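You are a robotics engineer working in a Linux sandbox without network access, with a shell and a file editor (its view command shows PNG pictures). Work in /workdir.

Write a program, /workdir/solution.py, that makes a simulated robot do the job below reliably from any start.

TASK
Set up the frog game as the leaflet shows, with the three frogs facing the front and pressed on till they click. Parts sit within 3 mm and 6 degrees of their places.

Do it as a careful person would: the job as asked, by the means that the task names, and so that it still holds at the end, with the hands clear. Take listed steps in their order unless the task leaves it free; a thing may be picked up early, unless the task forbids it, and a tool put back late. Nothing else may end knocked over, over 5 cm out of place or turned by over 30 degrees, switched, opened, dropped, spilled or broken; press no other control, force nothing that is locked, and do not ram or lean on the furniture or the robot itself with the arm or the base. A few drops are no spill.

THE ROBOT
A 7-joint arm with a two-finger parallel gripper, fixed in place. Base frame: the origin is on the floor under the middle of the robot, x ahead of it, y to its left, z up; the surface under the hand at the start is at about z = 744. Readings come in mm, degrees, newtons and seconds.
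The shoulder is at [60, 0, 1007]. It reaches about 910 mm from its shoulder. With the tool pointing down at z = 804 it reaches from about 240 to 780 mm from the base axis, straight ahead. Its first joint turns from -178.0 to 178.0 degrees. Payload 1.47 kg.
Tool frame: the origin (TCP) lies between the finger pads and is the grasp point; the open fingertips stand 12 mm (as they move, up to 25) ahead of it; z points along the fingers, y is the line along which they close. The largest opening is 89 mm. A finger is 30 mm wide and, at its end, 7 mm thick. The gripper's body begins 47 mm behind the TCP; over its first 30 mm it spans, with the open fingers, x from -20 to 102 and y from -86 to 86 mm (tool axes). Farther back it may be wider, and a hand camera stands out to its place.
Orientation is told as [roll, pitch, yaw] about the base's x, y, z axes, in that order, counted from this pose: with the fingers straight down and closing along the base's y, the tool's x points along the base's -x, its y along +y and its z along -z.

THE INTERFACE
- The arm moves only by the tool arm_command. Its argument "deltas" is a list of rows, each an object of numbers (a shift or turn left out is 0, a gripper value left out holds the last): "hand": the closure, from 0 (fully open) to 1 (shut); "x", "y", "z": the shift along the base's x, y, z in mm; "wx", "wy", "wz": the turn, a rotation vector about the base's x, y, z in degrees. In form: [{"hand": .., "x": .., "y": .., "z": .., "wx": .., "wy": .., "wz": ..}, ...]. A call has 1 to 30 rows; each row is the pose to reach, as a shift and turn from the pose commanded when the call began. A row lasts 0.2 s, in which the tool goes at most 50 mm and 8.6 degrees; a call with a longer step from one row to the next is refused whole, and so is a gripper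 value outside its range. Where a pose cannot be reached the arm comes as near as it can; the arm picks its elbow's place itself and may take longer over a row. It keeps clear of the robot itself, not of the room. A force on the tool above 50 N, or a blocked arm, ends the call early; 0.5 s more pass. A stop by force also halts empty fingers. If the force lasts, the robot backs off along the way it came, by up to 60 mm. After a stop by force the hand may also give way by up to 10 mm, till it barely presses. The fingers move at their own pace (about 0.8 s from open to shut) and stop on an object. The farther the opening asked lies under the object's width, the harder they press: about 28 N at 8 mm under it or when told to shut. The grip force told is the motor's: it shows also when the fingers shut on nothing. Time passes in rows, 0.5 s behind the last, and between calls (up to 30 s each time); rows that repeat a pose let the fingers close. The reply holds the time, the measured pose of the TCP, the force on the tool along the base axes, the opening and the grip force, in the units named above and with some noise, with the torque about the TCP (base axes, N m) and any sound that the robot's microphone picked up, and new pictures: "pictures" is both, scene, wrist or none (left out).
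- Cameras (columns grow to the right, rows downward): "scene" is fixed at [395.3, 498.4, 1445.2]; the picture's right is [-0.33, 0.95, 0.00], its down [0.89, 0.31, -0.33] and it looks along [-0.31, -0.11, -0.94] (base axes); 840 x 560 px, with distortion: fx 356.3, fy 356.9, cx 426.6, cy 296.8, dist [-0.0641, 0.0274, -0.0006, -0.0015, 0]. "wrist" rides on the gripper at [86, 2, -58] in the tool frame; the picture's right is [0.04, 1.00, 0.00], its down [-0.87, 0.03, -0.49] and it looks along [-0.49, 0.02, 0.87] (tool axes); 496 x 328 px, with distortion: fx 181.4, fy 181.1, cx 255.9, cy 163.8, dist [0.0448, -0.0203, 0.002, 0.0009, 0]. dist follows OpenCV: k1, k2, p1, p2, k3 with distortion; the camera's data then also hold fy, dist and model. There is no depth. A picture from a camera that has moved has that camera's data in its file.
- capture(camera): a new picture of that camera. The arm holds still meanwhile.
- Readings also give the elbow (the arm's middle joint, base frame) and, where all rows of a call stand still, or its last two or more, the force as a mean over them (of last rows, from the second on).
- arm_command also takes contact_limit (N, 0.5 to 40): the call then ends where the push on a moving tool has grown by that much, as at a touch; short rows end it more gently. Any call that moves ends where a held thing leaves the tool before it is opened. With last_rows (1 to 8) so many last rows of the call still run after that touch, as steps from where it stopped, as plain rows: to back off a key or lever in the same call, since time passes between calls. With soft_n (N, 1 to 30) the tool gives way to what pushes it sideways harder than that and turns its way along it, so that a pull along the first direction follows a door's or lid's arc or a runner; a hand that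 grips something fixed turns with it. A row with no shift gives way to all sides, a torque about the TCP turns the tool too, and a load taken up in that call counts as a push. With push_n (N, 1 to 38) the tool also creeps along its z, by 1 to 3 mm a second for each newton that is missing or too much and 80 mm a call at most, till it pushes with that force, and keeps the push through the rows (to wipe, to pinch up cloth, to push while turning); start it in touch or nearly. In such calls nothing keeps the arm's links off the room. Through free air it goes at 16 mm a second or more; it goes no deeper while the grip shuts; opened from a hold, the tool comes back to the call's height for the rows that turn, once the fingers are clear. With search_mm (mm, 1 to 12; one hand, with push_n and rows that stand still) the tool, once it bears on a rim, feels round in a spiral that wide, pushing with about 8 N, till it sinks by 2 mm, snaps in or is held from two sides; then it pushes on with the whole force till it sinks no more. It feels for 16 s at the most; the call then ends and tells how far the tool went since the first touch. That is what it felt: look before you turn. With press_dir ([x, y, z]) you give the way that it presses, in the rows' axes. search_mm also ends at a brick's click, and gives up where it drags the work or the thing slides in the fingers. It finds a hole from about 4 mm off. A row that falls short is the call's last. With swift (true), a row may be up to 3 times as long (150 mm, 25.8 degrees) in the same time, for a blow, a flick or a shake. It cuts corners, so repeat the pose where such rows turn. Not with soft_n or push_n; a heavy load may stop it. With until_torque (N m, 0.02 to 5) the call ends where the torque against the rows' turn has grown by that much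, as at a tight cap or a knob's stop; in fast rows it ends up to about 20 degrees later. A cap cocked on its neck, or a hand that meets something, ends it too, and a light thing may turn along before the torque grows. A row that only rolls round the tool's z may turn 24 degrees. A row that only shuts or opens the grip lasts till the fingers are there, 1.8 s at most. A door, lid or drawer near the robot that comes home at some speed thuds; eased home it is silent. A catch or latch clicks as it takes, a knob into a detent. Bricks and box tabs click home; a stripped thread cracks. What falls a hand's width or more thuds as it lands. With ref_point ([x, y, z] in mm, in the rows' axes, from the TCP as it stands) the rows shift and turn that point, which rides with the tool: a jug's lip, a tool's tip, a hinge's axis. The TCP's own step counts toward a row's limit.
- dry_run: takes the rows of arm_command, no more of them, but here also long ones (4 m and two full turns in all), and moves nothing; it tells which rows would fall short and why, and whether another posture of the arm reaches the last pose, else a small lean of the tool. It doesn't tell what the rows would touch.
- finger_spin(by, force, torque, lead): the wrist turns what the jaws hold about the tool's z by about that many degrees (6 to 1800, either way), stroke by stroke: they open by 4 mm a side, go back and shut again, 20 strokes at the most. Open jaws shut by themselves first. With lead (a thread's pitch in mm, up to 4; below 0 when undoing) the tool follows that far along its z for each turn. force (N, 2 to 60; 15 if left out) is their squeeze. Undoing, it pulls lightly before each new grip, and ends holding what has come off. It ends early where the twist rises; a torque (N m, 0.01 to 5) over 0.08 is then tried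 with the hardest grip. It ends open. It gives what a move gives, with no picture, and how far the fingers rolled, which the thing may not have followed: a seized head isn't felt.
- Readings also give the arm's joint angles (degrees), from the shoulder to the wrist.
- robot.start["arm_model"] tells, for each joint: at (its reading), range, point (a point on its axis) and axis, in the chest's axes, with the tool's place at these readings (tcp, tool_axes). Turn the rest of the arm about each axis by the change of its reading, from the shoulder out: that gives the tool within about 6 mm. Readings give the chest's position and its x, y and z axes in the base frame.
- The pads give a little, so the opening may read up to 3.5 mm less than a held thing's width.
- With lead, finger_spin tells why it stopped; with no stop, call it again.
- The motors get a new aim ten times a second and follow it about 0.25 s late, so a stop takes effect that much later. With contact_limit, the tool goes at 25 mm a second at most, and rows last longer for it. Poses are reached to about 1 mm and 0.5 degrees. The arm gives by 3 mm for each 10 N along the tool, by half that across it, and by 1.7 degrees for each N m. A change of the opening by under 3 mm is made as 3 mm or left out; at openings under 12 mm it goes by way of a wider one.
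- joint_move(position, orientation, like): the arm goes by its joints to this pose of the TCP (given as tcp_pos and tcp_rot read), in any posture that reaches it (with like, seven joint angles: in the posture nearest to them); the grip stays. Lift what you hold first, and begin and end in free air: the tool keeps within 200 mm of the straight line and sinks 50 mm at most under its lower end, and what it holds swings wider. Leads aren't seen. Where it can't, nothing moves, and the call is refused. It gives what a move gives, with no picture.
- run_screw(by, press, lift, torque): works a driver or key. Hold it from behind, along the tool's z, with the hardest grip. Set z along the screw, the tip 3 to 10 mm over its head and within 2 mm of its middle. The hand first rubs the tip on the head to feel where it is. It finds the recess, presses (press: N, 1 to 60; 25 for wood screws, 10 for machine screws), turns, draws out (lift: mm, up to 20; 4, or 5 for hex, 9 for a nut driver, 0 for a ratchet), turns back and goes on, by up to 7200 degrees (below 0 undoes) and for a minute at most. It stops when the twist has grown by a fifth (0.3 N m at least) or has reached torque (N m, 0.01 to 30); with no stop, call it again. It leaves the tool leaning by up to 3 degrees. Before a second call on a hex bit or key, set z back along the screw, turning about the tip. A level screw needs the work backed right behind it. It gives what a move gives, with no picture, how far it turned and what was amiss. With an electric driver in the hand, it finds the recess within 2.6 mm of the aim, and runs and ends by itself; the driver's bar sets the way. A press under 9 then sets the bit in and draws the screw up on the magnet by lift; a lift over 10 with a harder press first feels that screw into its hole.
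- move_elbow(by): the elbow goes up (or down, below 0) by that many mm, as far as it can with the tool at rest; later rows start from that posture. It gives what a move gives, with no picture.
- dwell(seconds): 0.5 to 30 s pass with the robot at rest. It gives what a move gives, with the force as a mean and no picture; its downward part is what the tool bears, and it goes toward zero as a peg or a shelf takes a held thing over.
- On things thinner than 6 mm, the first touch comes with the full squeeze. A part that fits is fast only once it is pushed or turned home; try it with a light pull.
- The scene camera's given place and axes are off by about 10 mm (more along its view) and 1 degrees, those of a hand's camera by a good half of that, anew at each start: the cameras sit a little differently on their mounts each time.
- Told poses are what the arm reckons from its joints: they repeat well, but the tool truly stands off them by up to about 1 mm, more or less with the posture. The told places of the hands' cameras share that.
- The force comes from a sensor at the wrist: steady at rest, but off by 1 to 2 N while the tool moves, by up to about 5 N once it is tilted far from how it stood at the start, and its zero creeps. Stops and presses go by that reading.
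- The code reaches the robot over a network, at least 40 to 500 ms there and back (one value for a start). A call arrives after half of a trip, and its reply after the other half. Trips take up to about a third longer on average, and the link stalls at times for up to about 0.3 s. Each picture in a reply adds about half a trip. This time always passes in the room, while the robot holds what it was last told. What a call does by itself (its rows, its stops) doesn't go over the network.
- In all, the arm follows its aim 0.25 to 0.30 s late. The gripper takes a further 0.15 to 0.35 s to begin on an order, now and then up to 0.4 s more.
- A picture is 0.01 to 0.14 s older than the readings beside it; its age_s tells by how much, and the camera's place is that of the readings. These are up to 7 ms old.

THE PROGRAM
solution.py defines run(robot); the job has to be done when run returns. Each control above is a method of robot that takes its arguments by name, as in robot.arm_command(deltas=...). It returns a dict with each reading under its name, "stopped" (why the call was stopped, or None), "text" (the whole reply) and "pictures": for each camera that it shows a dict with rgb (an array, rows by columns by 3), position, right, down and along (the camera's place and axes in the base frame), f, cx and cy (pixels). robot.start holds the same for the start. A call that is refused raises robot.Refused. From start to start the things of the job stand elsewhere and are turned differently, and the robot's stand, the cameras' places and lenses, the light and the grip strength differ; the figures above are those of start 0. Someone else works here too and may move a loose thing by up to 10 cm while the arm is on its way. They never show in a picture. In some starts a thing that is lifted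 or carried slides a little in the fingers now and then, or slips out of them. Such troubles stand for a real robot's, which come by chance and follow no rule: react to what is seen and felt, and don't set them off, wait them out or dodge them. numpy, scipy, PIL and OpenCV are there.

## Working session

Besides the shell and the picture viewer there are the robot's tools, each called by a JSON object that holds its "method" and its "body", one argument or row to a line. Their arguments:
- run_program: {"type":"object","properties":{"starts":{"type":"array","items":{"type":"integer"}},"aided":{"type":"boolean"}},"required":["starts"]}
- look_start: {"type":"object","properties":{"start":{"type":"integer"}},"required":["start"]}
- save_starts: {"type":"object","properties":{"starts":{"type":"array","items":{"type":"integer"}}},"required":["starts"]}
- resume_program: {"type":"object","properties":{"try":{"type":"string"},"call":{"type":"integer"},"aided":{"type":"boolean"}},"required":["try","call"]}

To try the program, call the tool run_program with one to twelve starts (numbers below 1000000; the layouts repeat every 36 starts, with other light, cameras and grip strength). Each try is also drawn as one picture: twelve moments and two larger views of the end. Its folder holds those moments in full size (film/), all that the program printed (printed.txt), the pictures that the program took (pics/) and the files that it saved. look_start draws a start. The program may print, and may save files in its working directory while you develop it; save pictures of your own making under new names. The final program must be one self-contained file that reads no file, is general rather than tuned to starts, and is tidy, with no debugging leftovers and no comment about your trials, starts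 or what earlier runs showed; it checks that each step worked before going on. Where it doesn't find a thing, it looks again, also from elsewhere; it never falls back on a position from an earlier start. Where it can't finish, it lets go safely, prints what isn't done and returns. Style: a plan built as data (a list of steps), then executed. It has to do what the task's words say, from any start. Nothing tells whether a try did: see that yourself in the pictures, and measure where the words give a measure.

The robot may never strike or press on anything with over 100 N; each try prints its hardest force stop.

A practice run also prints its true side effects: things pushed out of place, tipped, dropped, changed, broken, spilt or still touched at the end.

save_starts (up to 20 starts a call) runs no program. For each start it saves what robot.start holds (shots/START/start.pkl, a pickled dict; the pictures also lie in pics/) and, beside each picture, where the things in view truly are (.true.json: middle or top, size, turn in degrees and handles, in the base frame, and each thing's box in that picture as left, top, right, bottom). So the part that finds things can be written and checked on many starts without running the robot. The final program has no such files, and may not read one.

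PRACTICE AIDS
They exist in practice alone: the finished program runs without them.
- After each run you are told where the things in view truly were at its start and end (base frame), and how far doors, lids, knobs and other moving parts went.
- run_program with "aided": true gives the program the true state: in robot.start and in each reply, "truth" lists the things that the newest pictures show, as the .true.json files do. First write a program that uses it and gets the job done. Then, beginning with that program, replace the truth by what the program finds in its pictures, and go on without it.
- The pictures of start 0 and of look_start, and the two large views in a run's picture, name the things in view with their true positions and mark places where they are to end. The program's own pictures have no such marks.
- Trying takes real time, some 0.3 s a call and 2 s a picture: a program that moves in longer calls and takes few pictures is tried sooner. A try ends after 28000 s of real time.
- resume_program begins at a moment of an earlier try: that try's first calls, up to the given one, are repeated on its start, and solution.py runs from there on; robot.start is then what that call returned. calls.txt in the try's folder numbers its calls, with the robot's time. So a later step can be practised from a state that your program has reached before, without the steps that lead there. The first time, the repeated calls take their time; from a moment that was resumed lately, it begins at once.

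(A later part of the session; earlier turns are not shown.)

```bash
cd /workdir && ls . src dev runs && wc -l src/*.py && cat src/00_head.py src/10_geometry.py src/20_shapes.py
```

```text
.:
dev
mont.py
pics
runs
shots
solution.py
src
start0
tr.py
v
x1.py
x_exp.py
x_lib.py

dev:
c0.py
c1.py
cal.pkl
cal2.pkl
fit_base.py
fit_frog.py
fit_hand.py
fit_misc.py
leaf.py
lib.py
rests.py
scenes.pkl
t_base.py
t_col.py
t_hunt.py
t_map.py
t_plan.py
t_v.py

runs:
003_start5
004_start0
005_start2
006_start2
008_start74
009_start74
010_start74
011_start74
012_start108
012_start109
012_start110
013_start111
013_start113
013_start114
013_start116
013_start120
013_start122
013_start126
013_start129
013_start130
013_start135
013_start138
013_start142

src:
00_head.py
10_geometry.py
20_shapes.py
30_arm.py
40_vision.py
50_scene.py
60_planner.py
80_plan.py
   22 src/00_head.py
   90 src/10_geometry.py
  215 src/20_shapes.py
  120 src/30_arm.py
  289 src/40_vision.py
  109 src/50_scene.py
  178 src/60_planner.py
   29 src/80_plan.py
 1052 total
"""Sets up the frog game: frogs, paddle wheel, arches, rings, back board and side boards.

The hand camera is calibrated on the holes of the game's base. Every part is located by fitting its outline to
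several pictures, regripped on the table where it lies awkwardly, fitted by feel and then checked by eye.
Lengths are in mm, angles in degrees, and poses are 4 x 4 matrices.
"""
import itertools
from dataclasses import dataclass, field, replace

import cv2
import numpy as np
from scipy.spatial.transform import Rotation


class Trouble(Exception):
    """A step did not work out as planned."""


class Dropped(Trouble):
    """The held part has left the fingers."""


# ---------------------------------------------------------------- geometry

X, Y, Z = np.eye(3)


def unit(v):
    return np.asarray(v, float) / np.linalg.norm(v)


def turn(axis, degrees):
    return Rotation.from_rotvec(np.asarray(axis, float) * np.radians(degrees)).as_matrix()


def rotvec(rot):
    return Rotation.from_matrix(rot).as_rotvec(degrees=True)


def pose(position=(0, 0, 0), rot=np.eye(3)):
    out = np.eye(4)
    out[:3, :3], out[:3, 3] = rot, position
    return out


def twist(v):
    """The pose for a shift and a rotation vector."""
    return pose(v[:3], turn(v[3:6], 1))


def inverse(p):
    return pose(-p[:3, :3].T @ p[:3, 3], p[:3, :3].T)


def apply(p, points):
    return np.asarray(points) @ p[:3, :3].T + p[:3, 3]


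def shifted(p, shift):
    return pose(p[:3, 3] + shift, p[:3, :3])


def nudged(p, v):
    """The pose shifted and turned about its own origin, in its parent's axes."""
    return pose(p[:3, 3] + v[:3], turn(v[3:6], 1) @ p[:3, :3])


def apart(a, b):
    """Distance and angle between two poses."""
    return np.linalg.norm(a[:3, 3] - b[:3, 3]), np.linalg.norm(rotvec(a[:3, :3].T @ b[:3, :3]))


def heading(v):
    return np.degrees(np.arctan2(v[1], v[0]))


def wrap(degrees):
    return (degrees + 180) % 360 - 180


def box(low, high):
    return np.array(list(itertools.product(*zip(low, high))), float)


def rect(x, y, width, depth, z=0):
    return np.array([[x + i * width / 2, y + j * depth / 2, z] for i, j in ((-1, -1), (1, -1), (1, 1), (-1, 1))])


def disc(x, y, radius, z=0, corners=24):
    a = np.linspace(0, 2 * np.pi, corners, endpoint=False)
    return np.c_[x + radius * np.cos(a), y + radius * np.sin(a), np.full(corners, z)]


def ellipsoid(centre, radii, pitch=0, corners=150):
    k = np.arange(corners) + 0.5
    height, a = 1 - 2 * k / corners, np.pi * (1 + 5 ** 0.5) * k
    ball = np.c_[np.sqrt(1 - height ** 2) * np.cos(a), np.sqrt(1 - height ** 2) * np.sin(a), height]
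    return (ball * radii) @ turn(X, pitch).T + centre


def least_squares(residuals, count, spread, prior, steps=2):
    """Robust Gauss-Newton from zero. `prior` gives further residuals that are not down-weighted."""
    v = np.zeros(count)
    r0, p0 = residuals(v), prior(v)
    jac = np.array([residuals(e) - r0 for e in np.eye(count) * 1e-3]).T * 1e3
    jac_prior = np.array([prior(e) - p0 for e in np.eye(count) * 1e-3]).T * 1e3
    for _ in range(steps):
        weighted = jac.T / (1 + ((r0 + jac @ v) / spread) ** 2) ** 2
        v = -np.linalg.solve(weighted @ jac + jac_prior.T @ jac_prior, weighted @ r0 + jac_prior.T @ p0)
    return v, r0 + jac @ v


# ---------------------------------------------------------------- shapes, at nominal size; the front is -y

@dataclass
class Face:
    """Two opposite sides of a part that the fingers can close on."""
    axis: np.ndarray
    width: float
    patches: list  # sets of points, midway between the sides; the pads should cover some of each
    cost: float = 0


@dataclass(eq=False)
class Shape:
    name: str
    colour: str
    centre: np.ndarray                         # of its mass
    pieces: list                               # convex point sets that make up the outline
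    blocks: np.ndarray                         # (low, high) corners of the boxes that enclose it
    faces: list = field(default_factory=list)
    rests: tuple = ((0, 0, -1),)               # the directions that can point down when it lies still
    likenesses: tuple = (np.eye(3),)           # turns that leave it the same
    raised: float = 0                          # the height of its origin when it waits upright
    holder: str = ""                           # what it waits in
    slots: tuple = ()                          # where along y it takes other things

    def __post_init__(self):
        self.centre, self.blocks = np.array(self.centre, float), np.array(self.blocks, float)
        self.points = np.vstack(self.pieces)
        self.radius = np.linalg.norm(self.points - self.centre, axis=1).max()

    def scaled(self, k):
        return replace(self, centre=self.centre * k, pieces=[p * k for p in self.pieces], blocks=self.blocks * k,
                       faces=[replace(face, width=face.width * k, patches=[p * k for p in face.patches]) for face in self.faces],
                       raised=self.raised * k, slots=np.multiply(self.slots, k))

    def resting(self):
        """Its poses at rest on the plane z = 0, with the centre over the origin."""
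        for down in map(unit, self.rests):
            upright = down[2] < -0.999
            rot = np.eye(3) if upright else turn(unit(np.cross(Z, down)), np.degrees(np.arccos(-down[2])))
            yield pose(np.r_[-(rot @ self.centre)[:2], self.raised if upright else -(self.points @ rot[2]).min()], rot)


def patch(xs, ys, zs):
    """A grid of points; each argument is one value or a (first, last, count) range."""
    return np.array(list(itertools.product(*(np.linspace(*a) if np.ndim(a) else [a] for a in (xs, ys, zs)))), float)


def plate(outline):
    """A piece of 8 mm board that stands in the x-z plane."""
    return np.array([(x, y, z) for x, z in outline for y in (-4, 4)], float)


def frog(name, colour, k, width, depth):
    body = [ellipsoid((0, 2.6, 16), (17, 22.4, 14.4), -32.5), ellipsoid((0, -15.4, 23.9), (15.4, 15.4, 5.3), -7),
            ellipsoid((0, -7.8, 37.6), (15.9, 18.2, 5.7), -43.3)]
    for side in (-1, 1):
        body += [ellipsoid((15.9 * side, 10.8, 9.9), (8, 13.8, 8.9)),
                 ellipsoid((14 * side, -13.7, 11.4), (3, 4.6, 12.4), corners=60),
                 ellipsoid((9.9 * side, -4.2, 42), (4.9, 4.9, 4.9), corners=60)]
    x, y = width / 2, depth / 2
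    flanks = Face(X, 48 * k, [patch(0, (-14, 16, 12), (1, 11, 5)), patch(0, (8 * k, 14 * k, 4), (12 + 7 * k, 12 + 13 * k, 4))])
    jut = np.degrees((30.4 * k - y) / (9 + 25 * k))
    lip_and_heel = Face(turn(X, jut) @ Y, depth + 1, [p @ turn(X, -jut) + 7.5 * Z for p in (
        patch((-9, 9, 10), 0, (-3, 4, 5)), patch((-3, 3, 4), 0, (1.5 + 25 * k, 7.5 + 25 * k, 4)))], 3)
    return Shape(name, colour, (0, 0, 3 + 18 * k), [box((-x, -y, 0), (x, y, 12))] + [p * k + 12 * Z for p in body],
                 [((-24 * k, -y, 0), (24 * k, y, 12 + 19 * k)), ((-17 * k, -31 * k, 12), (17 * k, 20 * k, 12 + 51 * k))],
                 [flanks, lip_and_heel],
                 ((0, 0, -1), (1, 0, 0.02), (-1, 0, 0.02), (0, 1, 0.16), (0, -1, -0.1), (0, 0.8, 0.61),
                  (0.97, -0.08, 0.22), (-0.97, -0.08, 0.22)))


def arch():
    angles = np.radians(np.arange(0, 181, 15))
    bow = [plate([(r * np.cos(a), 14.4 + r * np.sin(a)) for r in (22, 34) for a in pair]) for pair in zip(angles, angles[1:])]
    legs = [box((x - 6, -4, 0), (x + 6, 4, 14.4)) for x in (-28, 28)]
    return Shape("arch", "pale", (0, 0, 26), legs + bow, [((-34, -4, -TAB), (34, 4, 48.4))],
                 [Face(Y, 8, [patch((-13, 13, 8), 0, (28, 48, 8))])], UPRIGHT_OR_FLAT, EITHER_WAY, HOLDER, "arch holder")


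def ring(name, colour):
    rims = [disc(0, 0, radius, z, 16) for radius in (7.6, 15.2) for z in (7.5, 9.7)]
    return Shape(name, colour, (0, 0, 5), [np.vstack([rim[[i - 1, i]] for rim in rims]) for i in range(16)],
                 [((-14.5, -14.5, 0), (14.5, 14.5, 10))], [Face(Y, 31, [patch((-5, 5, 5), 0, (1, 10, 10))])],
                 likenesses=tuple(turn(Z, a) for a in range(0, 360, 15)))


def holder(name, x, y, slots):
    corners = (-x, -y, 0), (x, y, HOLDER)
    return Shape(name, "pale", (0, 0, HOLDER / 2), [box(*corners)], [corners], likenesses=EITHER_WAY, slots=slots)


DECK = 70    # height of the base's top, which is its origin
HOLDER = 20  # height of the two holders
TAB = 14     # length of the tabs under the boards and arches
BACK_TOP = [(0, 115), (25, 114.5), (50, 113), (75, 110.3), (100, 106), (125, 99.6), (140, 93), (150, 85)]

UPRIGHT_OR_FLAT = ((0, 0, -1), (0, 1, 0), (0, -1, 0))
EITHER_WAY = (np.eye(3), turn(Z, 180))

SMALL_FROG = frog("green frog", "green", 0.72, 34, 38.2)
LARGE_FROG = frog("gold frog", "gold", 1, 46.4, 52.4)
WHEEL = Shape("paddle wheel", "red", (0, 0, 0), [box((-19, -18, -1.6), (19, 18, 1.6)) @ turn(X, a) for a in (45, -45)],
              [((-19, -14, -14), (19, 14, 14)), ((-31, -2.5, -2.5), (31, 2.5, 2.5))],
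              [Face(Y, 27.7, [patch((-13, 13, 8), 0, (-13.5, 12, 14))]), Face(X, 62, [patch(0, (-6, 6, 4), (-6, 6, 4))], 2.5)],
              likenesses=EITHER_WAY, raised=13.9)
ARCH = arch()
GOLD_RING = ring("gold ring", "gold")
SILVER_RING = ring("silver ring", "pale")
BACK_BOARD = Shape("back board", "gold", (0, 0, 54), [plate([(-150, 18), (150, 18)] + BACK_TOP + [(-x, z) for x, z in BACK_TOP[1:]])],
                   [((-150, -4, 0), (150, 4, 102)), ((-115, -4, -TAB), (115, 4, 115))],
                   [Face(Y, 8, [patch((-13, 13, 8), 0, (70, 100, 10))])], UPRIGHT_OR_FLAT, EITHER_WAY, HOLDER, "board holder")
SIDE_BOARD = Shape("side board", "blue", (12, 0, 29), [plate([(-82, 0), (82, 0), (82, 75), (58, 75), (-82, 29.5)])],
                   [((-82, -4, 0), (20, 4, 62)), ((20, -4, 0), (82, 4, 75)), ((-65, -4, -TAB), (65, 4, 0))],
                   [Face(Y, 8, [patch((-6, 20, 8), 0, (26, 52, 10))])], UPRIGHT_OR_FLAT, raised=HOLDER, holder="board holder")
ARCH_HOLDER = holder("arch holder", 45, 42, (-24, 24))
BOARD_HOLDER = holder("board holder", 125, 78, (-58, 0, 58))
LEAFLET = Shape("leaflet", "pale", (0, 0, 40), [box((-200, 0, 0), (200, 1, 306))], [((-205, -3, 0), (205, 140, 311))],
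                rests=((0, 0.57, -0.82),))

PEGS = [(-82, 52), (0, 48), (82, 52)]
POSTS = [(-112, -94), (112, -94)]
HOLES = ([rect(x, 102, 40.8, 8.8) for x in (-90, 90)] + [rect(x, y, 8.8, 30.8) for x in (-146, 146) for y in (-40, 60)]
         + [disc(x, y, 18.1) for x, y in ((-75, -25), (0, -40), (75, -25))]
         + [rect(x, -25, 8.8, 8.8) for x in (-103, -47, 47, 103)])
LABELS = [rect(x, y, 34.4, 16.4) for x, y in ((-60, -59.2), (0, -84.2), (60, -59.2))]
BASE = Shape("base", "wood", (0, 0, 0), [rect(0, 0, 320, 229.6)] + HOLES + LABELS,
             [((-160, -115, -DECK), (160, 115, 0))] + [((x - 6, y - 6, 0), (x + 6, y + 6, 36)) for x, y in POSTS]
             + [((x - 3, -49, 0), (x + 3, -31, 36)) for x in (-24, 24)]
             + [((x - 5, y - 5, 0), (x + 5, y + 5, 10)) for x, y in PEGS])
TRIMMINGS = replace(BASE, pieces=LABELS + [box(*block) for block in BASE.blocks[1:]])
BODY = replace(BASE, pieces=[box(*BASE.blocks[0])])

ROUGH_TABLE = 744                            # its height, until it is measured
CAMERA = np.array([88.0, 0, -58])            # about where the hand camera sits on the tool
GAZE = np.array([-0.42, 0, 0.907])           # a line of sight that passes over the fingers
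OPEN = 89
HAND = [((-22, -53, -77), (22, 53, -46)), ((-40, -58, -150), (40, 58, -75)), ((-58, -22, -120), (-25, 22, -76)),
        ((-47, -65, -200), (47, 65, -150)), ((-60, -60, -300), (60, 60, -200)),
        ((60, -25, -87), (115, 25, -43)), ((30, -13, -133), (83, 13, -70))]


def fingertip(gap):
    """How far the fingertips stand ahead of the TCP; they swing on 55 mm links."""
    return np.sqrt(55 ** 2 - (gap / 2 - 9) ** 2) - 30


def hand_blocks(gap, shut=None):
    """Boxes round the gripper in the tool frame, covering the fingers' way from `gap` down to `shut`."""
    shut = gap if shut is None else shut
    inner, half, tip, root = shut / 2, gap / 2, fingertip(np.clip(18, shut, gap)), fingertip(gap)
    side = np.array([((-12.5, inner, root - 4), (12.5, half + 7, tip)), ((-15.5, inner, root - 40), (15.5, half + 7, tip - 3)),
                     ((-12, inner + 3, root - 52), (12, half + 15, tip - 18)),
                     ((-14, inner + 3, root - 68), (14, half + 34, tip - 45)), ((-14, 15, -76), (14, max(half + 42, 62), tip - 58))])
    return np.vstack([side, side * (1, -1, 1), HAND])


def solids(where, blocks):
    """Oriented boxes as (centres, axes, half sizes); `where` may be one pose or a stack of them."""
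    rot = where[..., None, :3, :3]
    centres = (rot @ blocks.mean(1)[..., None])[..., 0] + where[..., None, :3, 3]
    halves = np.abs(blocks[:, 1] - blocks[:, 0]) / 2
    return centres, np.broadcast_to(rot, centres.shape + (3,)), np.broadcast_to(halves, centres.shape)


def joined(groups):
    return tuple(np.concatenate(column) for column in zip(*groups))


def clearance(moving, fixed, enough=30.0):
    """For each stack entry of `moving`, a lower bound on its distance from `fixed`, by separating axes."""
    out = np.full(len(moving[0]), enough)
    local = np.einsum("pmfi,fij->pmfj", moving[0][:, :, None] - fixed[0], fixed[1], optimize=True)
    rough = np.linalg.norm(np.maximum(np.abs(local) - fixed[2], 0), axis=-1) - np.linalg.norm(moving[2], axis=-1)[..., None]
    p, m, f = np.nonzero(rough < enough)
    if len(p):
        a, b = moving[1][p, m].swapaxes(1, 2), fixed[1][f].swapaxes(1, 2)
        axes = np.concatenate([a, b, np.cross(a[:, :, None], b[:, None]).reshape(-1, 9, 3)], 1)
        axes /= np.linalg.norm(axes, axis=-1, keepdims=True) + 1e-9
        gaps = (np.abs(axes @ (moving[0][p, m] - fixed[0][f])[..., None]) - np.abs(axes @ moving[1][p, m]) @ moving[2][p, m, :, None]
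                - np.abs(axes @ fixed[1][f]) @ fixed[2][f, :, None])[..., 0]
        np.minimum.at(out, p, np.where(np.linalg.norm(axes, axis=-1) > 0.5, gaps, -np.inf).max(1))
    return out


def hidden(eye, points, fixed):
    """Which points have a box on their line of sight, clearly in front of them."""
    centres, axes, halves = fixed
    lengths = np.linalg.norm(points - eye, axis=1)
    rays = (points - eye) / lengths[:, None]
    r, f = np.nonzero(np.maximum(rays @ (centres - eye).T, 0) ** 2 >= ((centres - eye) ** 2 - halves ** 2).sum(1))
    slope = 1 / (np.einsum("ni,nij->nj", rays[r], axes[f]) + 1e-9)
    middle, extent = np.einsum("fi,fij->fj", centres - eye, axes)[f] * slope, halves[f] * np.abs(slope)
    enter, leave = (middle - extent).max(1), (middle + extent).min(1)
    return np.bincount(r[(enter < leave) & (enter > 0) & (enter < lengths[r] - 3)], minlength=len(points)) > 0


@dataclass(eq=False)
class Thing:
    shape: Shape
    pose: np.ndarray

    @property
    def centre(self):
        return apply(self.pose, self.shape.centre)

    @property
    def solids(self):
        return solids(self.pose, self.shape.blocks)

    @property
    def slots(self):
        return [self.pose @ pose((0, y, self.shape.blocks[0, 1, 2])) for y in self.shape.slots]
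```

```bash
cd /workdir && cat src/30_arm.py src/60_planner.py src/80_plan.py
```

```text
# ---------------------------------------------------------------- the arm

DOWN = np.diag([-1.0, 1.0, -1.0])


class Kinematics:
    """The arm's joints, for stacks of poses, with the elbow up and the wrist bent one way."""

    def __init__(self, start):
        model, chest = start["arm_model"], np.array(start["chest position"])
        self.zero = np.array(model["at"])
        self.pivots = np.array(model["point"]) + chest
        self.axes = np.array([unit(a) for a in model["axis"]])
        self.tool = pose(model["tcp"] + chest, Rotation.from_matrix(np.transpose(model["tool_axes"])).as_matrix())
        self.low, self.high = (np.array(model["range"]) + (14, -14)).T
        self.low[3], self.high[3], self.low[5] = 8, 178, 14
        self.shoulder = self.pivots[1]

    def forward(self, joints):
        """Tool poses, and the pivots and axes of the joints."""
        angles = np.radians(joints - self.zero)[..., None, None]
        cross = np.cross(np.eye(3), self.axes[:, None])
        turns = np.eye(3) + np.sin(angles) * cross + (1 - np.cos(angles)) * (cross @ cross)
        chain, pivots, axes = np.tile(np.eye(4), (len(joints), 1, 1)), [], []
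        for i, (pivot, axis) in enumerate(zip(self.pivots, self.axes)):
            pivots.append(chain[:, :3, :3] @ pivot + chain[:, :3, 3])
            axes.append(chain[:, :3, :3] @ axis)
            chain[:, :3, :3] = chain[:, :3, :3] @ turns[:, i]
            chain[:, :3, 3] = pivots[-1] - chain[:, :3, :3] @ pivot
        return chain @ self.tool, np.stack(pivots, 1), np.stack(axes, 1)

    def solve(self, targets):
        """Joint angles for the poses, and which of the poses are in easy reach."""
        targets = np.asarray(targets)
        wrist = targets[:, :3, 3] - 247 * targets[:, :3, 2]
        joints = np.tile([0.0, 30, 0, 90, 0, 60, 0], (len(targets), 1))
        joints[:, 0] = heading((wrist - self.shoulder).T)
        used = [0, 1, 3, 4, 5]
        for _ in range(22):
            tools, pivots, axes = self.forward(joints)
            along = tools[:, :3, 2]
            here = tools[:, :3, 3] - 247 * along
            error = np.hstack([(wrist - here) / 200, targets[:, :3, 2] - along])
            jac = np.concatenate([np.cross(axes, here[:, None] - pivots) / 200, np.cross(axes, along[:, None])], 2)[:, used]
            step = np.degrees(np.linalg.solve(jac @ jac.swapaxes(1, 2) + 1e-3 * np.eye(5), jac @ error[..., None])[..., 0])
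            joints[:, used] += step / np.maximum(1, np.abs(step).max(1, keepdims=True) / 25)
            joints[:, 3], joints[:, 5] = np.maximum(joints[:, 3], 2), np.maximum(joints[:, 5], 5)
        roll = self.forward(joints)[0][:, :3, :3].swapaxes(1, 2) @ targets[:, :3, :3]
        joints[:, 6] = heading(roll[:, :, 0].T)
        return joints, (np.linalg.norm(error, axis=1) < 2e-3) & (joints > self.low).all(1) & (joints < self.high).all(1)


def between(a, b, length, angle):
    """Poses on the straight way from a to b, in steps no longer than given; b is the last."""
    way = np.r_[b[:3, 3] - a[:3, 3], rotvec(b[:3, :3] @ a[:3, :3].T)]
    count = int(max(np.linalg.norm(way[:3]) / length, np.linalg.norm(way[3:]) / angle)) + 1
    return [nudged(a, way * (i + 1) / count) for i in range(count)]


class Arm:
    """Moves to absolute poses and keeps the newest readings."""

    def __init__(self, robot):
        self.robot = robot
        self.heard = ""
        self.read(robot.start)
        self.aim = self.pose

    def read(self, reply):
        self.pose = pose(reply["tcp_pos"], Rotation.from_euler("xyz", reply["tcp_rot"], degrees=True).as_matrix() @ DOWN)
        self.joints = np.array(reply["joint angles"])
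        self.gap = reply["finger_gap"]
        self.force = np.array(reply["force"])
        self.heard += str(reply.get("heard", ""))

    def follow(self, waypoints, gap=None, pace=45, rest=1, **options):
        """Goes through the poses. Returns why it stopped short, or None."""
        poses = []
        for point in waypoints:
            poses += between(poses[-1] if poses else self.aim, point, pace, 8.3)
        poses += poses[-1:] * rest
        for first in range(0, len(poses), 30):
            chunk = poses[first:first + 30]
            ways = [np.r_[p[:3, 3] - self.aim[:3, 3], rotvec(p[:3, :3] @ self.aim[:3, :3].T)].round(4) for p in chunk]
            grip = {} if gap is None else {"hand": float(np.clip(1 - gap / OPEN, 0, 1))}
            rows = [dict(zip(("x", "y", "z", "wx", "wy", "wz"), way.tolist()), **grip) for way in ways]
            reply = self.robot.arm_command(deltas=rows, **options)
            self.read(reply)
            stop = reply["stopped"] or ("out of reach" if "out of reach" in reply["text"] else None)
            self.aim = self.pose if stop or "push_n" in options else chunk[-1]
            if stop and "left the tool" in stop:
                raise Dropped("it slipped out of the fingers")
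            if stop:
                return stop
        return None

    def move(self, waypoints, within=(1.8, 1.0), **options):
        """Goes through free air, and corrects what error is left."""
        stop = self.follow(waypoints, **options)
        for _ in range(3):
            if stop or np.all(np.less(apart(self.pose, self.aim), within)):
                break
            self.aim = self.pose
            stop = self.follow(waypoints[-1:], **options)
        if stop:
            raise Trouble(f"a move ended early: {stop}")

    def set_gap(self, gap):
        self.follow([self.aim], gap=gap, rest=0)

    def swing(self, target, joints):
        """Goes to the pose by the joints."""
        angles = Rotation.from_matrix(target[:3, :3] @ DOWN).as_euler("xyz", degrees=True)
        try:
            self.read(self.robot.joint_move(position=target[:3, 3].tolist(), orientation=angles.tolist(), like=joints.tolist()))
        except self.robot.Refused as refusal:
            raise Trouble(f"the arm can't go there: {refusal}") from refusal
        self.aim = self.pose


# ---------------------------------------------------------------- ways, viewpoints and grips

@dataclass(eq=False)
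class Grip:
    pose: np.ndarray  # of the tool, in the part's frame
    width: float
    gap: float        # the opening with which the fingers come and go
    cost: float


def grips(shape, floors):
    """The best grip from each direction that keeps the fingertips over some floors, given as (up, height of the origin)."""
    found = []
    for face, angle in itertools.product(shape.faces, range(-180, 180, 15)):
        axis, width, middle = face.axis, face.width, np.vstack(face.patches).mean(0)
        across = turn(axis, angle) @ unit(np.cross(Z, axis))
        along = np.cross(across, axis)
        if any(along @ up > -0.3 or abs(axis @ up) > 0.3 for up, _ in floors):
            continue
        tips = middle + patch((-16, 16, 17), (-16, 30, 47), 0)[:, :2] @ [across, along]

        def beside(points, half_width, behind, ahead):
            offsets = points - tips[:, None]
            return (np.abs(offsets @ across) < half_width) & (offsets @ along > behind) & (offsets @ along < ahead)

        cover = np.prod([beside(points, 13.5, -35, -0.5).mean(1) for points in face.patches], axis=0) ** (1 / len(face.patches))
        cover -= 0.003 * np.abs((tips - middle) @ across) + 0.001 * np.abs((tips - middle) @ along - 12)
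        cover[beside(shape.points[np.abs((shape.points - middle) @ axis) > width / 2 + 0.8], 18, -100, 2).any(1)] = 0
        cover[beside(shape.points, 30, -200, -62).any(1)] = 0
        for up, height in floors:
            corner = max(12.5 * abs(across @ up), 15.5 * abs(across @ up) + 3 * along @ up) + (width / 2 + 12) * abs(axis @ up)
            cover[tips @ up + height - corner < 2.5] = 0
        if cover.max() > 0.25:
            tcp = tips[cover.argmax()] - along * fingertip(width - 2)
            found += [Grip(pose(tcp, np.transpose([side * across, side * axis, along])), width, width + spare, face.cost + 2 * (1 - cover.max()) + 6 / spare)
                      for side in (1, -1) for spare in (14, 7)]
    return found


@dataclass
class Transfer:
    """One pick and place."""
    source: np.ndarray
    grip: Grip
    destination: np.ndarray
    final: bool
    cost: float


class Planner:
    def __init__(self, start):
        self.kinematics = Kinematics(start)
        self.floor = ROUGH_TABLE + 150
        self.scene = None

    def room(self, tools, joints, blocks, apart_from=(), held=None):
        """For each tool pose, how far the hand, the forearm and a held part stay from the things and from the floor."""
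        pivots = self.kinematics.forward(joints)[1]
        forearm = pivots[:, 5:6] + (pivots[:, 3:4] - pivots[:, 5:6]) * np.array([[0], [0.25], [0.5]])
        parts = [solids(tools, blocks), (forearm, np.broadcast_to(np.eye(3), forearm.shape + (3,)), np.full(forearm.shape, 55.0))]
        parts += [solids(tools @ held.pose, held.shape.blocks)] if held else []
        moving = tuple(np.concatenate(column, axis=1) for column in zip(*parts))
        lowest = (moving[0][..., 2] - (np.abs(moving[1][..., 2, :]) * moving[2]).sum(-1)).min(1)
        return clearance(moving, self.scene.obstacles(*apart_from)) if self.scene else np.full(len(tools), 30), lowest - self.floor

    def check(self, tools, blocks, held=None):
        """Joint angles and the least clearance for each tool pose; far below zero where it is out of reach."""
        tools = np.array(tools)
        joints, reached = self.kinematics.solve(tools)
        return joints, np.where(reached, np.minimum(*self.room(tools, joints, blocks, held=held)), -99)

    def route(self, start, end, blocks, held):
        """The legs of a clear way: straight out, across by the joints, and straight in."""
        ends, exits = [], []
        for tool in (start, end):
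            inward = unit((self.kinematics.shoulder - tool[:3, 3]) * (1, 1, 0))
            needed = min(self.check([tool], blocks, held)[1][0] - 0.5, 8)
            exits.append([])
            for up, back in itertools.product((0, 40, 90, 150, 220), (0 * Z, 90 * inward, -70 * inward, -60 * tool[:3, 2])):
                way = between(tool, shifted(tool, up * Z + back), 25, 90)
                joints, room = self.check(way, blocks, held)
                if room.min() > needed and room[-1] > 18:
                    exits[-1].append((apart(tool, way[-1])[0], way[-1], joints[-1]))
        for (_, first, a), (_, last, b) in sorted(itertools.product(*exits), key=lambda pair: pair[0][0] + pair[1][0]):
            joints = np.linspace(a, b, int(np.abs((b - a) / (1.5, 1.5, 3, 2, 5, 4, 7)).max()) + 2)
            tools = self.kinematics.forward(joints)[0]
            if np.min(self.room(tools, joints, blocks, held=held)) > 16:
                return [[first], [*tools[2:-2:2], last], [end]]
        raise Trouble("there is no clear way")

    def camera_pose(self, eye, azimuth, roll, tilt):
        """The tool pose that puts the hand camera at a point; without roll the camera is on the far side of the hand."""
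        rot = turn(Z, azimuth + 180 + roll) @ turn(Y, tilt) @ DOWN
        return pose(eye - rot @ CAMERA, rot)

    def vantage(self, point, radius, joints_now, earlier, blocks, held=None, apart_from=()):
        """A nearby tool pose with a clear view of a place, from another side than the earlier views."""
        azimuth, tools, distances = heading(point - self.kinematics.shoulder), [], []
        for roll, tilt, farther in itertools.product(range(-150, 151, 30), (-15, 5, 25, 45, 60), (0, 60, 130)):
            tool = self.camera_pose(point, azimuth, roll, tilt)
            tools.append(shifted(tool, tool[:3, :3] @ GAZE * -(150 + 0.6 * radius + farther)))
            distances.append(farther)
        joints, room = self.check(tools, blocks, held)
        costs = np.where(room > 22, np.abs(joints - joints_now).max(1) / 120 + np.array(distances) / 80 + awkwardness(joints), np.inf)
        spread = disc(*point[:2], 0.8 * radius, point[2], 8)
        for i in np.flatnonzero(np.isfinite(costs)):
            eye = apply(tools[i], CAMERA)
            costs[i] += 4 * hidden(eye, spread, self.scene.obstacles(*apart_from)).mean() if self.scene else 0
            costs[i] -= 4 * min([np.linalg.norm(unit(eye - point) - unit(view.eye - point)) for view in earlier] + [0.75])
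        if np.isinf(costs.min()):
            raise Trouble("there is no place to look from")
        return tools[costs.argmin()]

    def costs(self, thing, places, choices):
        """What each grip costs with the thing in each place: infinite where the hand can't come, go and lift."""
        out = np.full((len(places), len(choices)), np.inf)
        for column, grip in enumerate(choices):
            tools = np.array(places) @ grip.pose
            ways = np.array([[shifted(tool, shift) for shift in (0, -22 * tool[:3, 2], -45 * tool[:3, 2], 20 * Z, 45 * Z)] for tool in tools])
            joints, reached = self.kinematics.solve(ways.reshape(-1, 4, 4))
            fine = reached.reshape(-1, 5).all(1)
            if fine.any():
                joints = joints.reshape(-1, 5, 7)[fine]
                room, height = (column.reshape(-1, 5).min(1) for column in self.room(
                    ways[fine].reshape(-1, 4, 4), joints.reshape(-1, 7), hand_blocks(grip.gap, grip.width - 2), [thing]))
                lean = np.degrees(np.arccos(np.clip(-tools[fine, 2, 2], -1, 1)))
                cost = (lean / 50) ** 2 + 0.5 * (lean > 5) + 2 / np.maximum(room, 0.5) + awkwardness(joints[:, 0])
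                out[fine, column] = np.where((room > 1) & (height > 1), cost, np.inf)
        return out

    def free_spots(self, thing, count):
        """Places on the table with room around them, in easy reach and not far from the thing."""
        scene = self.scene
        points = scene.grid[::5, ::5][scene.inset[::5, ::5] > 45 + thing.shape.radius]
        reach = np.linalg.norm((points - self.kinematics.shoulder)[:, :2], axis=1)
        probes = solids(np.array([pose(point) for point in points]), np.array([[(0, 0, 0), (0, 0, 10.0)]]))
        worth = clearance(probes, scene.obstacles(thing), 80 + thing.shape.radius)
        worth = np.where(worth > thing.shape.radius + 20, worth, -np.inf)
        worth -= np.maximum(np.abs(reach - 520) - 110, 0) + 0.08 * np.linalg.norm(points - thing.centre, axis=1)
        while count and np.isfinite(worth.max()):
            spot, count = points[worth.argmax()], count - 1
            worth[np.linalg.norm(points - spot, axis=1) < 110] = -np.inf
            yield spot

    def transfer(self, thing, goal):
        """The first move of the cheapest way to the goal, if need be by way of setting the thing down and regripping."""
        shape = thing.shape
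        lying = (thing.pose[2, :3], thing.pose[2, 3] - self.scene.ground(thing.centre))
        upright = (Z, shape.raised)
        sources, goals = ([where @ pose(rot=rot) for rot in shape.likenesses] for where in (thing.pose, goal))
        choices, stops, best = grips(shape, [lying, upright]), [], Transfer(None, None, None, False, np.inf)
        for regripping in (False, True):
            if regripping:
                choices += grips(shape, [lying]) + grips(shape, [upright]) if lying[0][2] < 0.98 else []
                stances = [pose(Z * shape.raised)] + [pose(Z * lying[1], thing.pose[:3, :3])] * int(lying[0][2] < 0.98)
                stops = [pose(spot, turn(Z, yaw)) @ stance for spot in self.free_spots(thing, 3) for stance in stances for yaw in range(0, 360, 30)]
            if not choices:
                continue
            first, onward = np.split(self.costs(thing, sources + goals + stops, choices), [len(sources)])
            onward[:len(goals)] += [10 * (1 + grip.pose[2, 2]) + 100 * abs(grip.pose[2, 1]) for grip in choices]
            handling = np.array([grip.cost for grip in choices]) + 1
            to_go = np.r_[np.zeros(len(goals)), np.full(len(stops), np.inf)]
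            for _ in range(3):
                by_grip = handling + (onward + to_go[:, None]).min(0)
                to_go[len(goals):] = (onward + by_grip).min(1)[len(goals):]
            source, grip = np.unravel_index((first + by_grip).argmin(), first.shape)
            end = (onward[:, grip] + to_go).argmin()
            best = Transfer(sources[source], choices[grip], (goals + stops)[end], end < len(goals), first[source, grip] + by_grip[grip])
            if best.cost < 6:
                break
        return best


def awkwardness(joints):
    """A cost for a stretched arm, a straight wrist and joints near their ends."""
    return (np.maximum(45 - joints[:, 3], 0) / 25) ** 2 + (np.maximum(30 - joints[:, 5], 0) / 20) ** 2 + ((joints[:, [4, 6]] / 170) ** 4).sum(1)


# ---------------------------------------------------------------- the plan

@dataclass(eq=False)
class Step:
    stage: int           # its number on the leaflet; within a stage the order is free
    title: str
    shape: Shape
    place: np.ndarray    # on the base
    travel: float        # how far the part slides down into its place
    clicks: bool = False


PLAN = [
    Step(2, "gold frog in the middle", LARGE_FROG, pose((*PEGS[1], 0)), 10, clicks=True),
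    Step(2, "green frog on the left", SMALL_FROG, pose((*PEGS[0], 0)), 10, clicks=True),
    Step(2, "green frog on the right", SMALL_FROG, pose((*PEGS[2], 0)), 10, clicks=True),
    Step(3, "paddle wheel in its cradle", WHEEL, pose((0, -40, 26.5)), 12),
    Step(4, "arch on the left", ARCH, pose((-75, -25, 0)), TAB),
    Step(4, "arch on the right", ARCH, pose((75, -25, 0)), TAB),
    Step(5, "lower gold ring on the left post", GOLD_RING, pose((*POSTS[0], 0)), 36),
    Step(5, "upper gold ring on the left post", GOLD_RING, pose((*POSTS[0], 10)), 26),
    Step(5, "lower silver ring on the right post", SILVER_RING, pose((*POSTS[1], 0)), 36),
    Step(5, "upper silver ring on the right post", SILVER_RING, pose((*POSTS[1], 10)), 26),
    Step(6, "back board", BACK_BOARD, pose((0, 102, 0)), TAB),
    Step(7, "side board on the left", SIDE_BOARD, pose((-146, 10, 0), turn(Z, 90)), TAB),
    Step(7, "side board on the right", SIDE_BOARD, pose((146, 10, 0), turn(Z, 90)), TAB),
]
```

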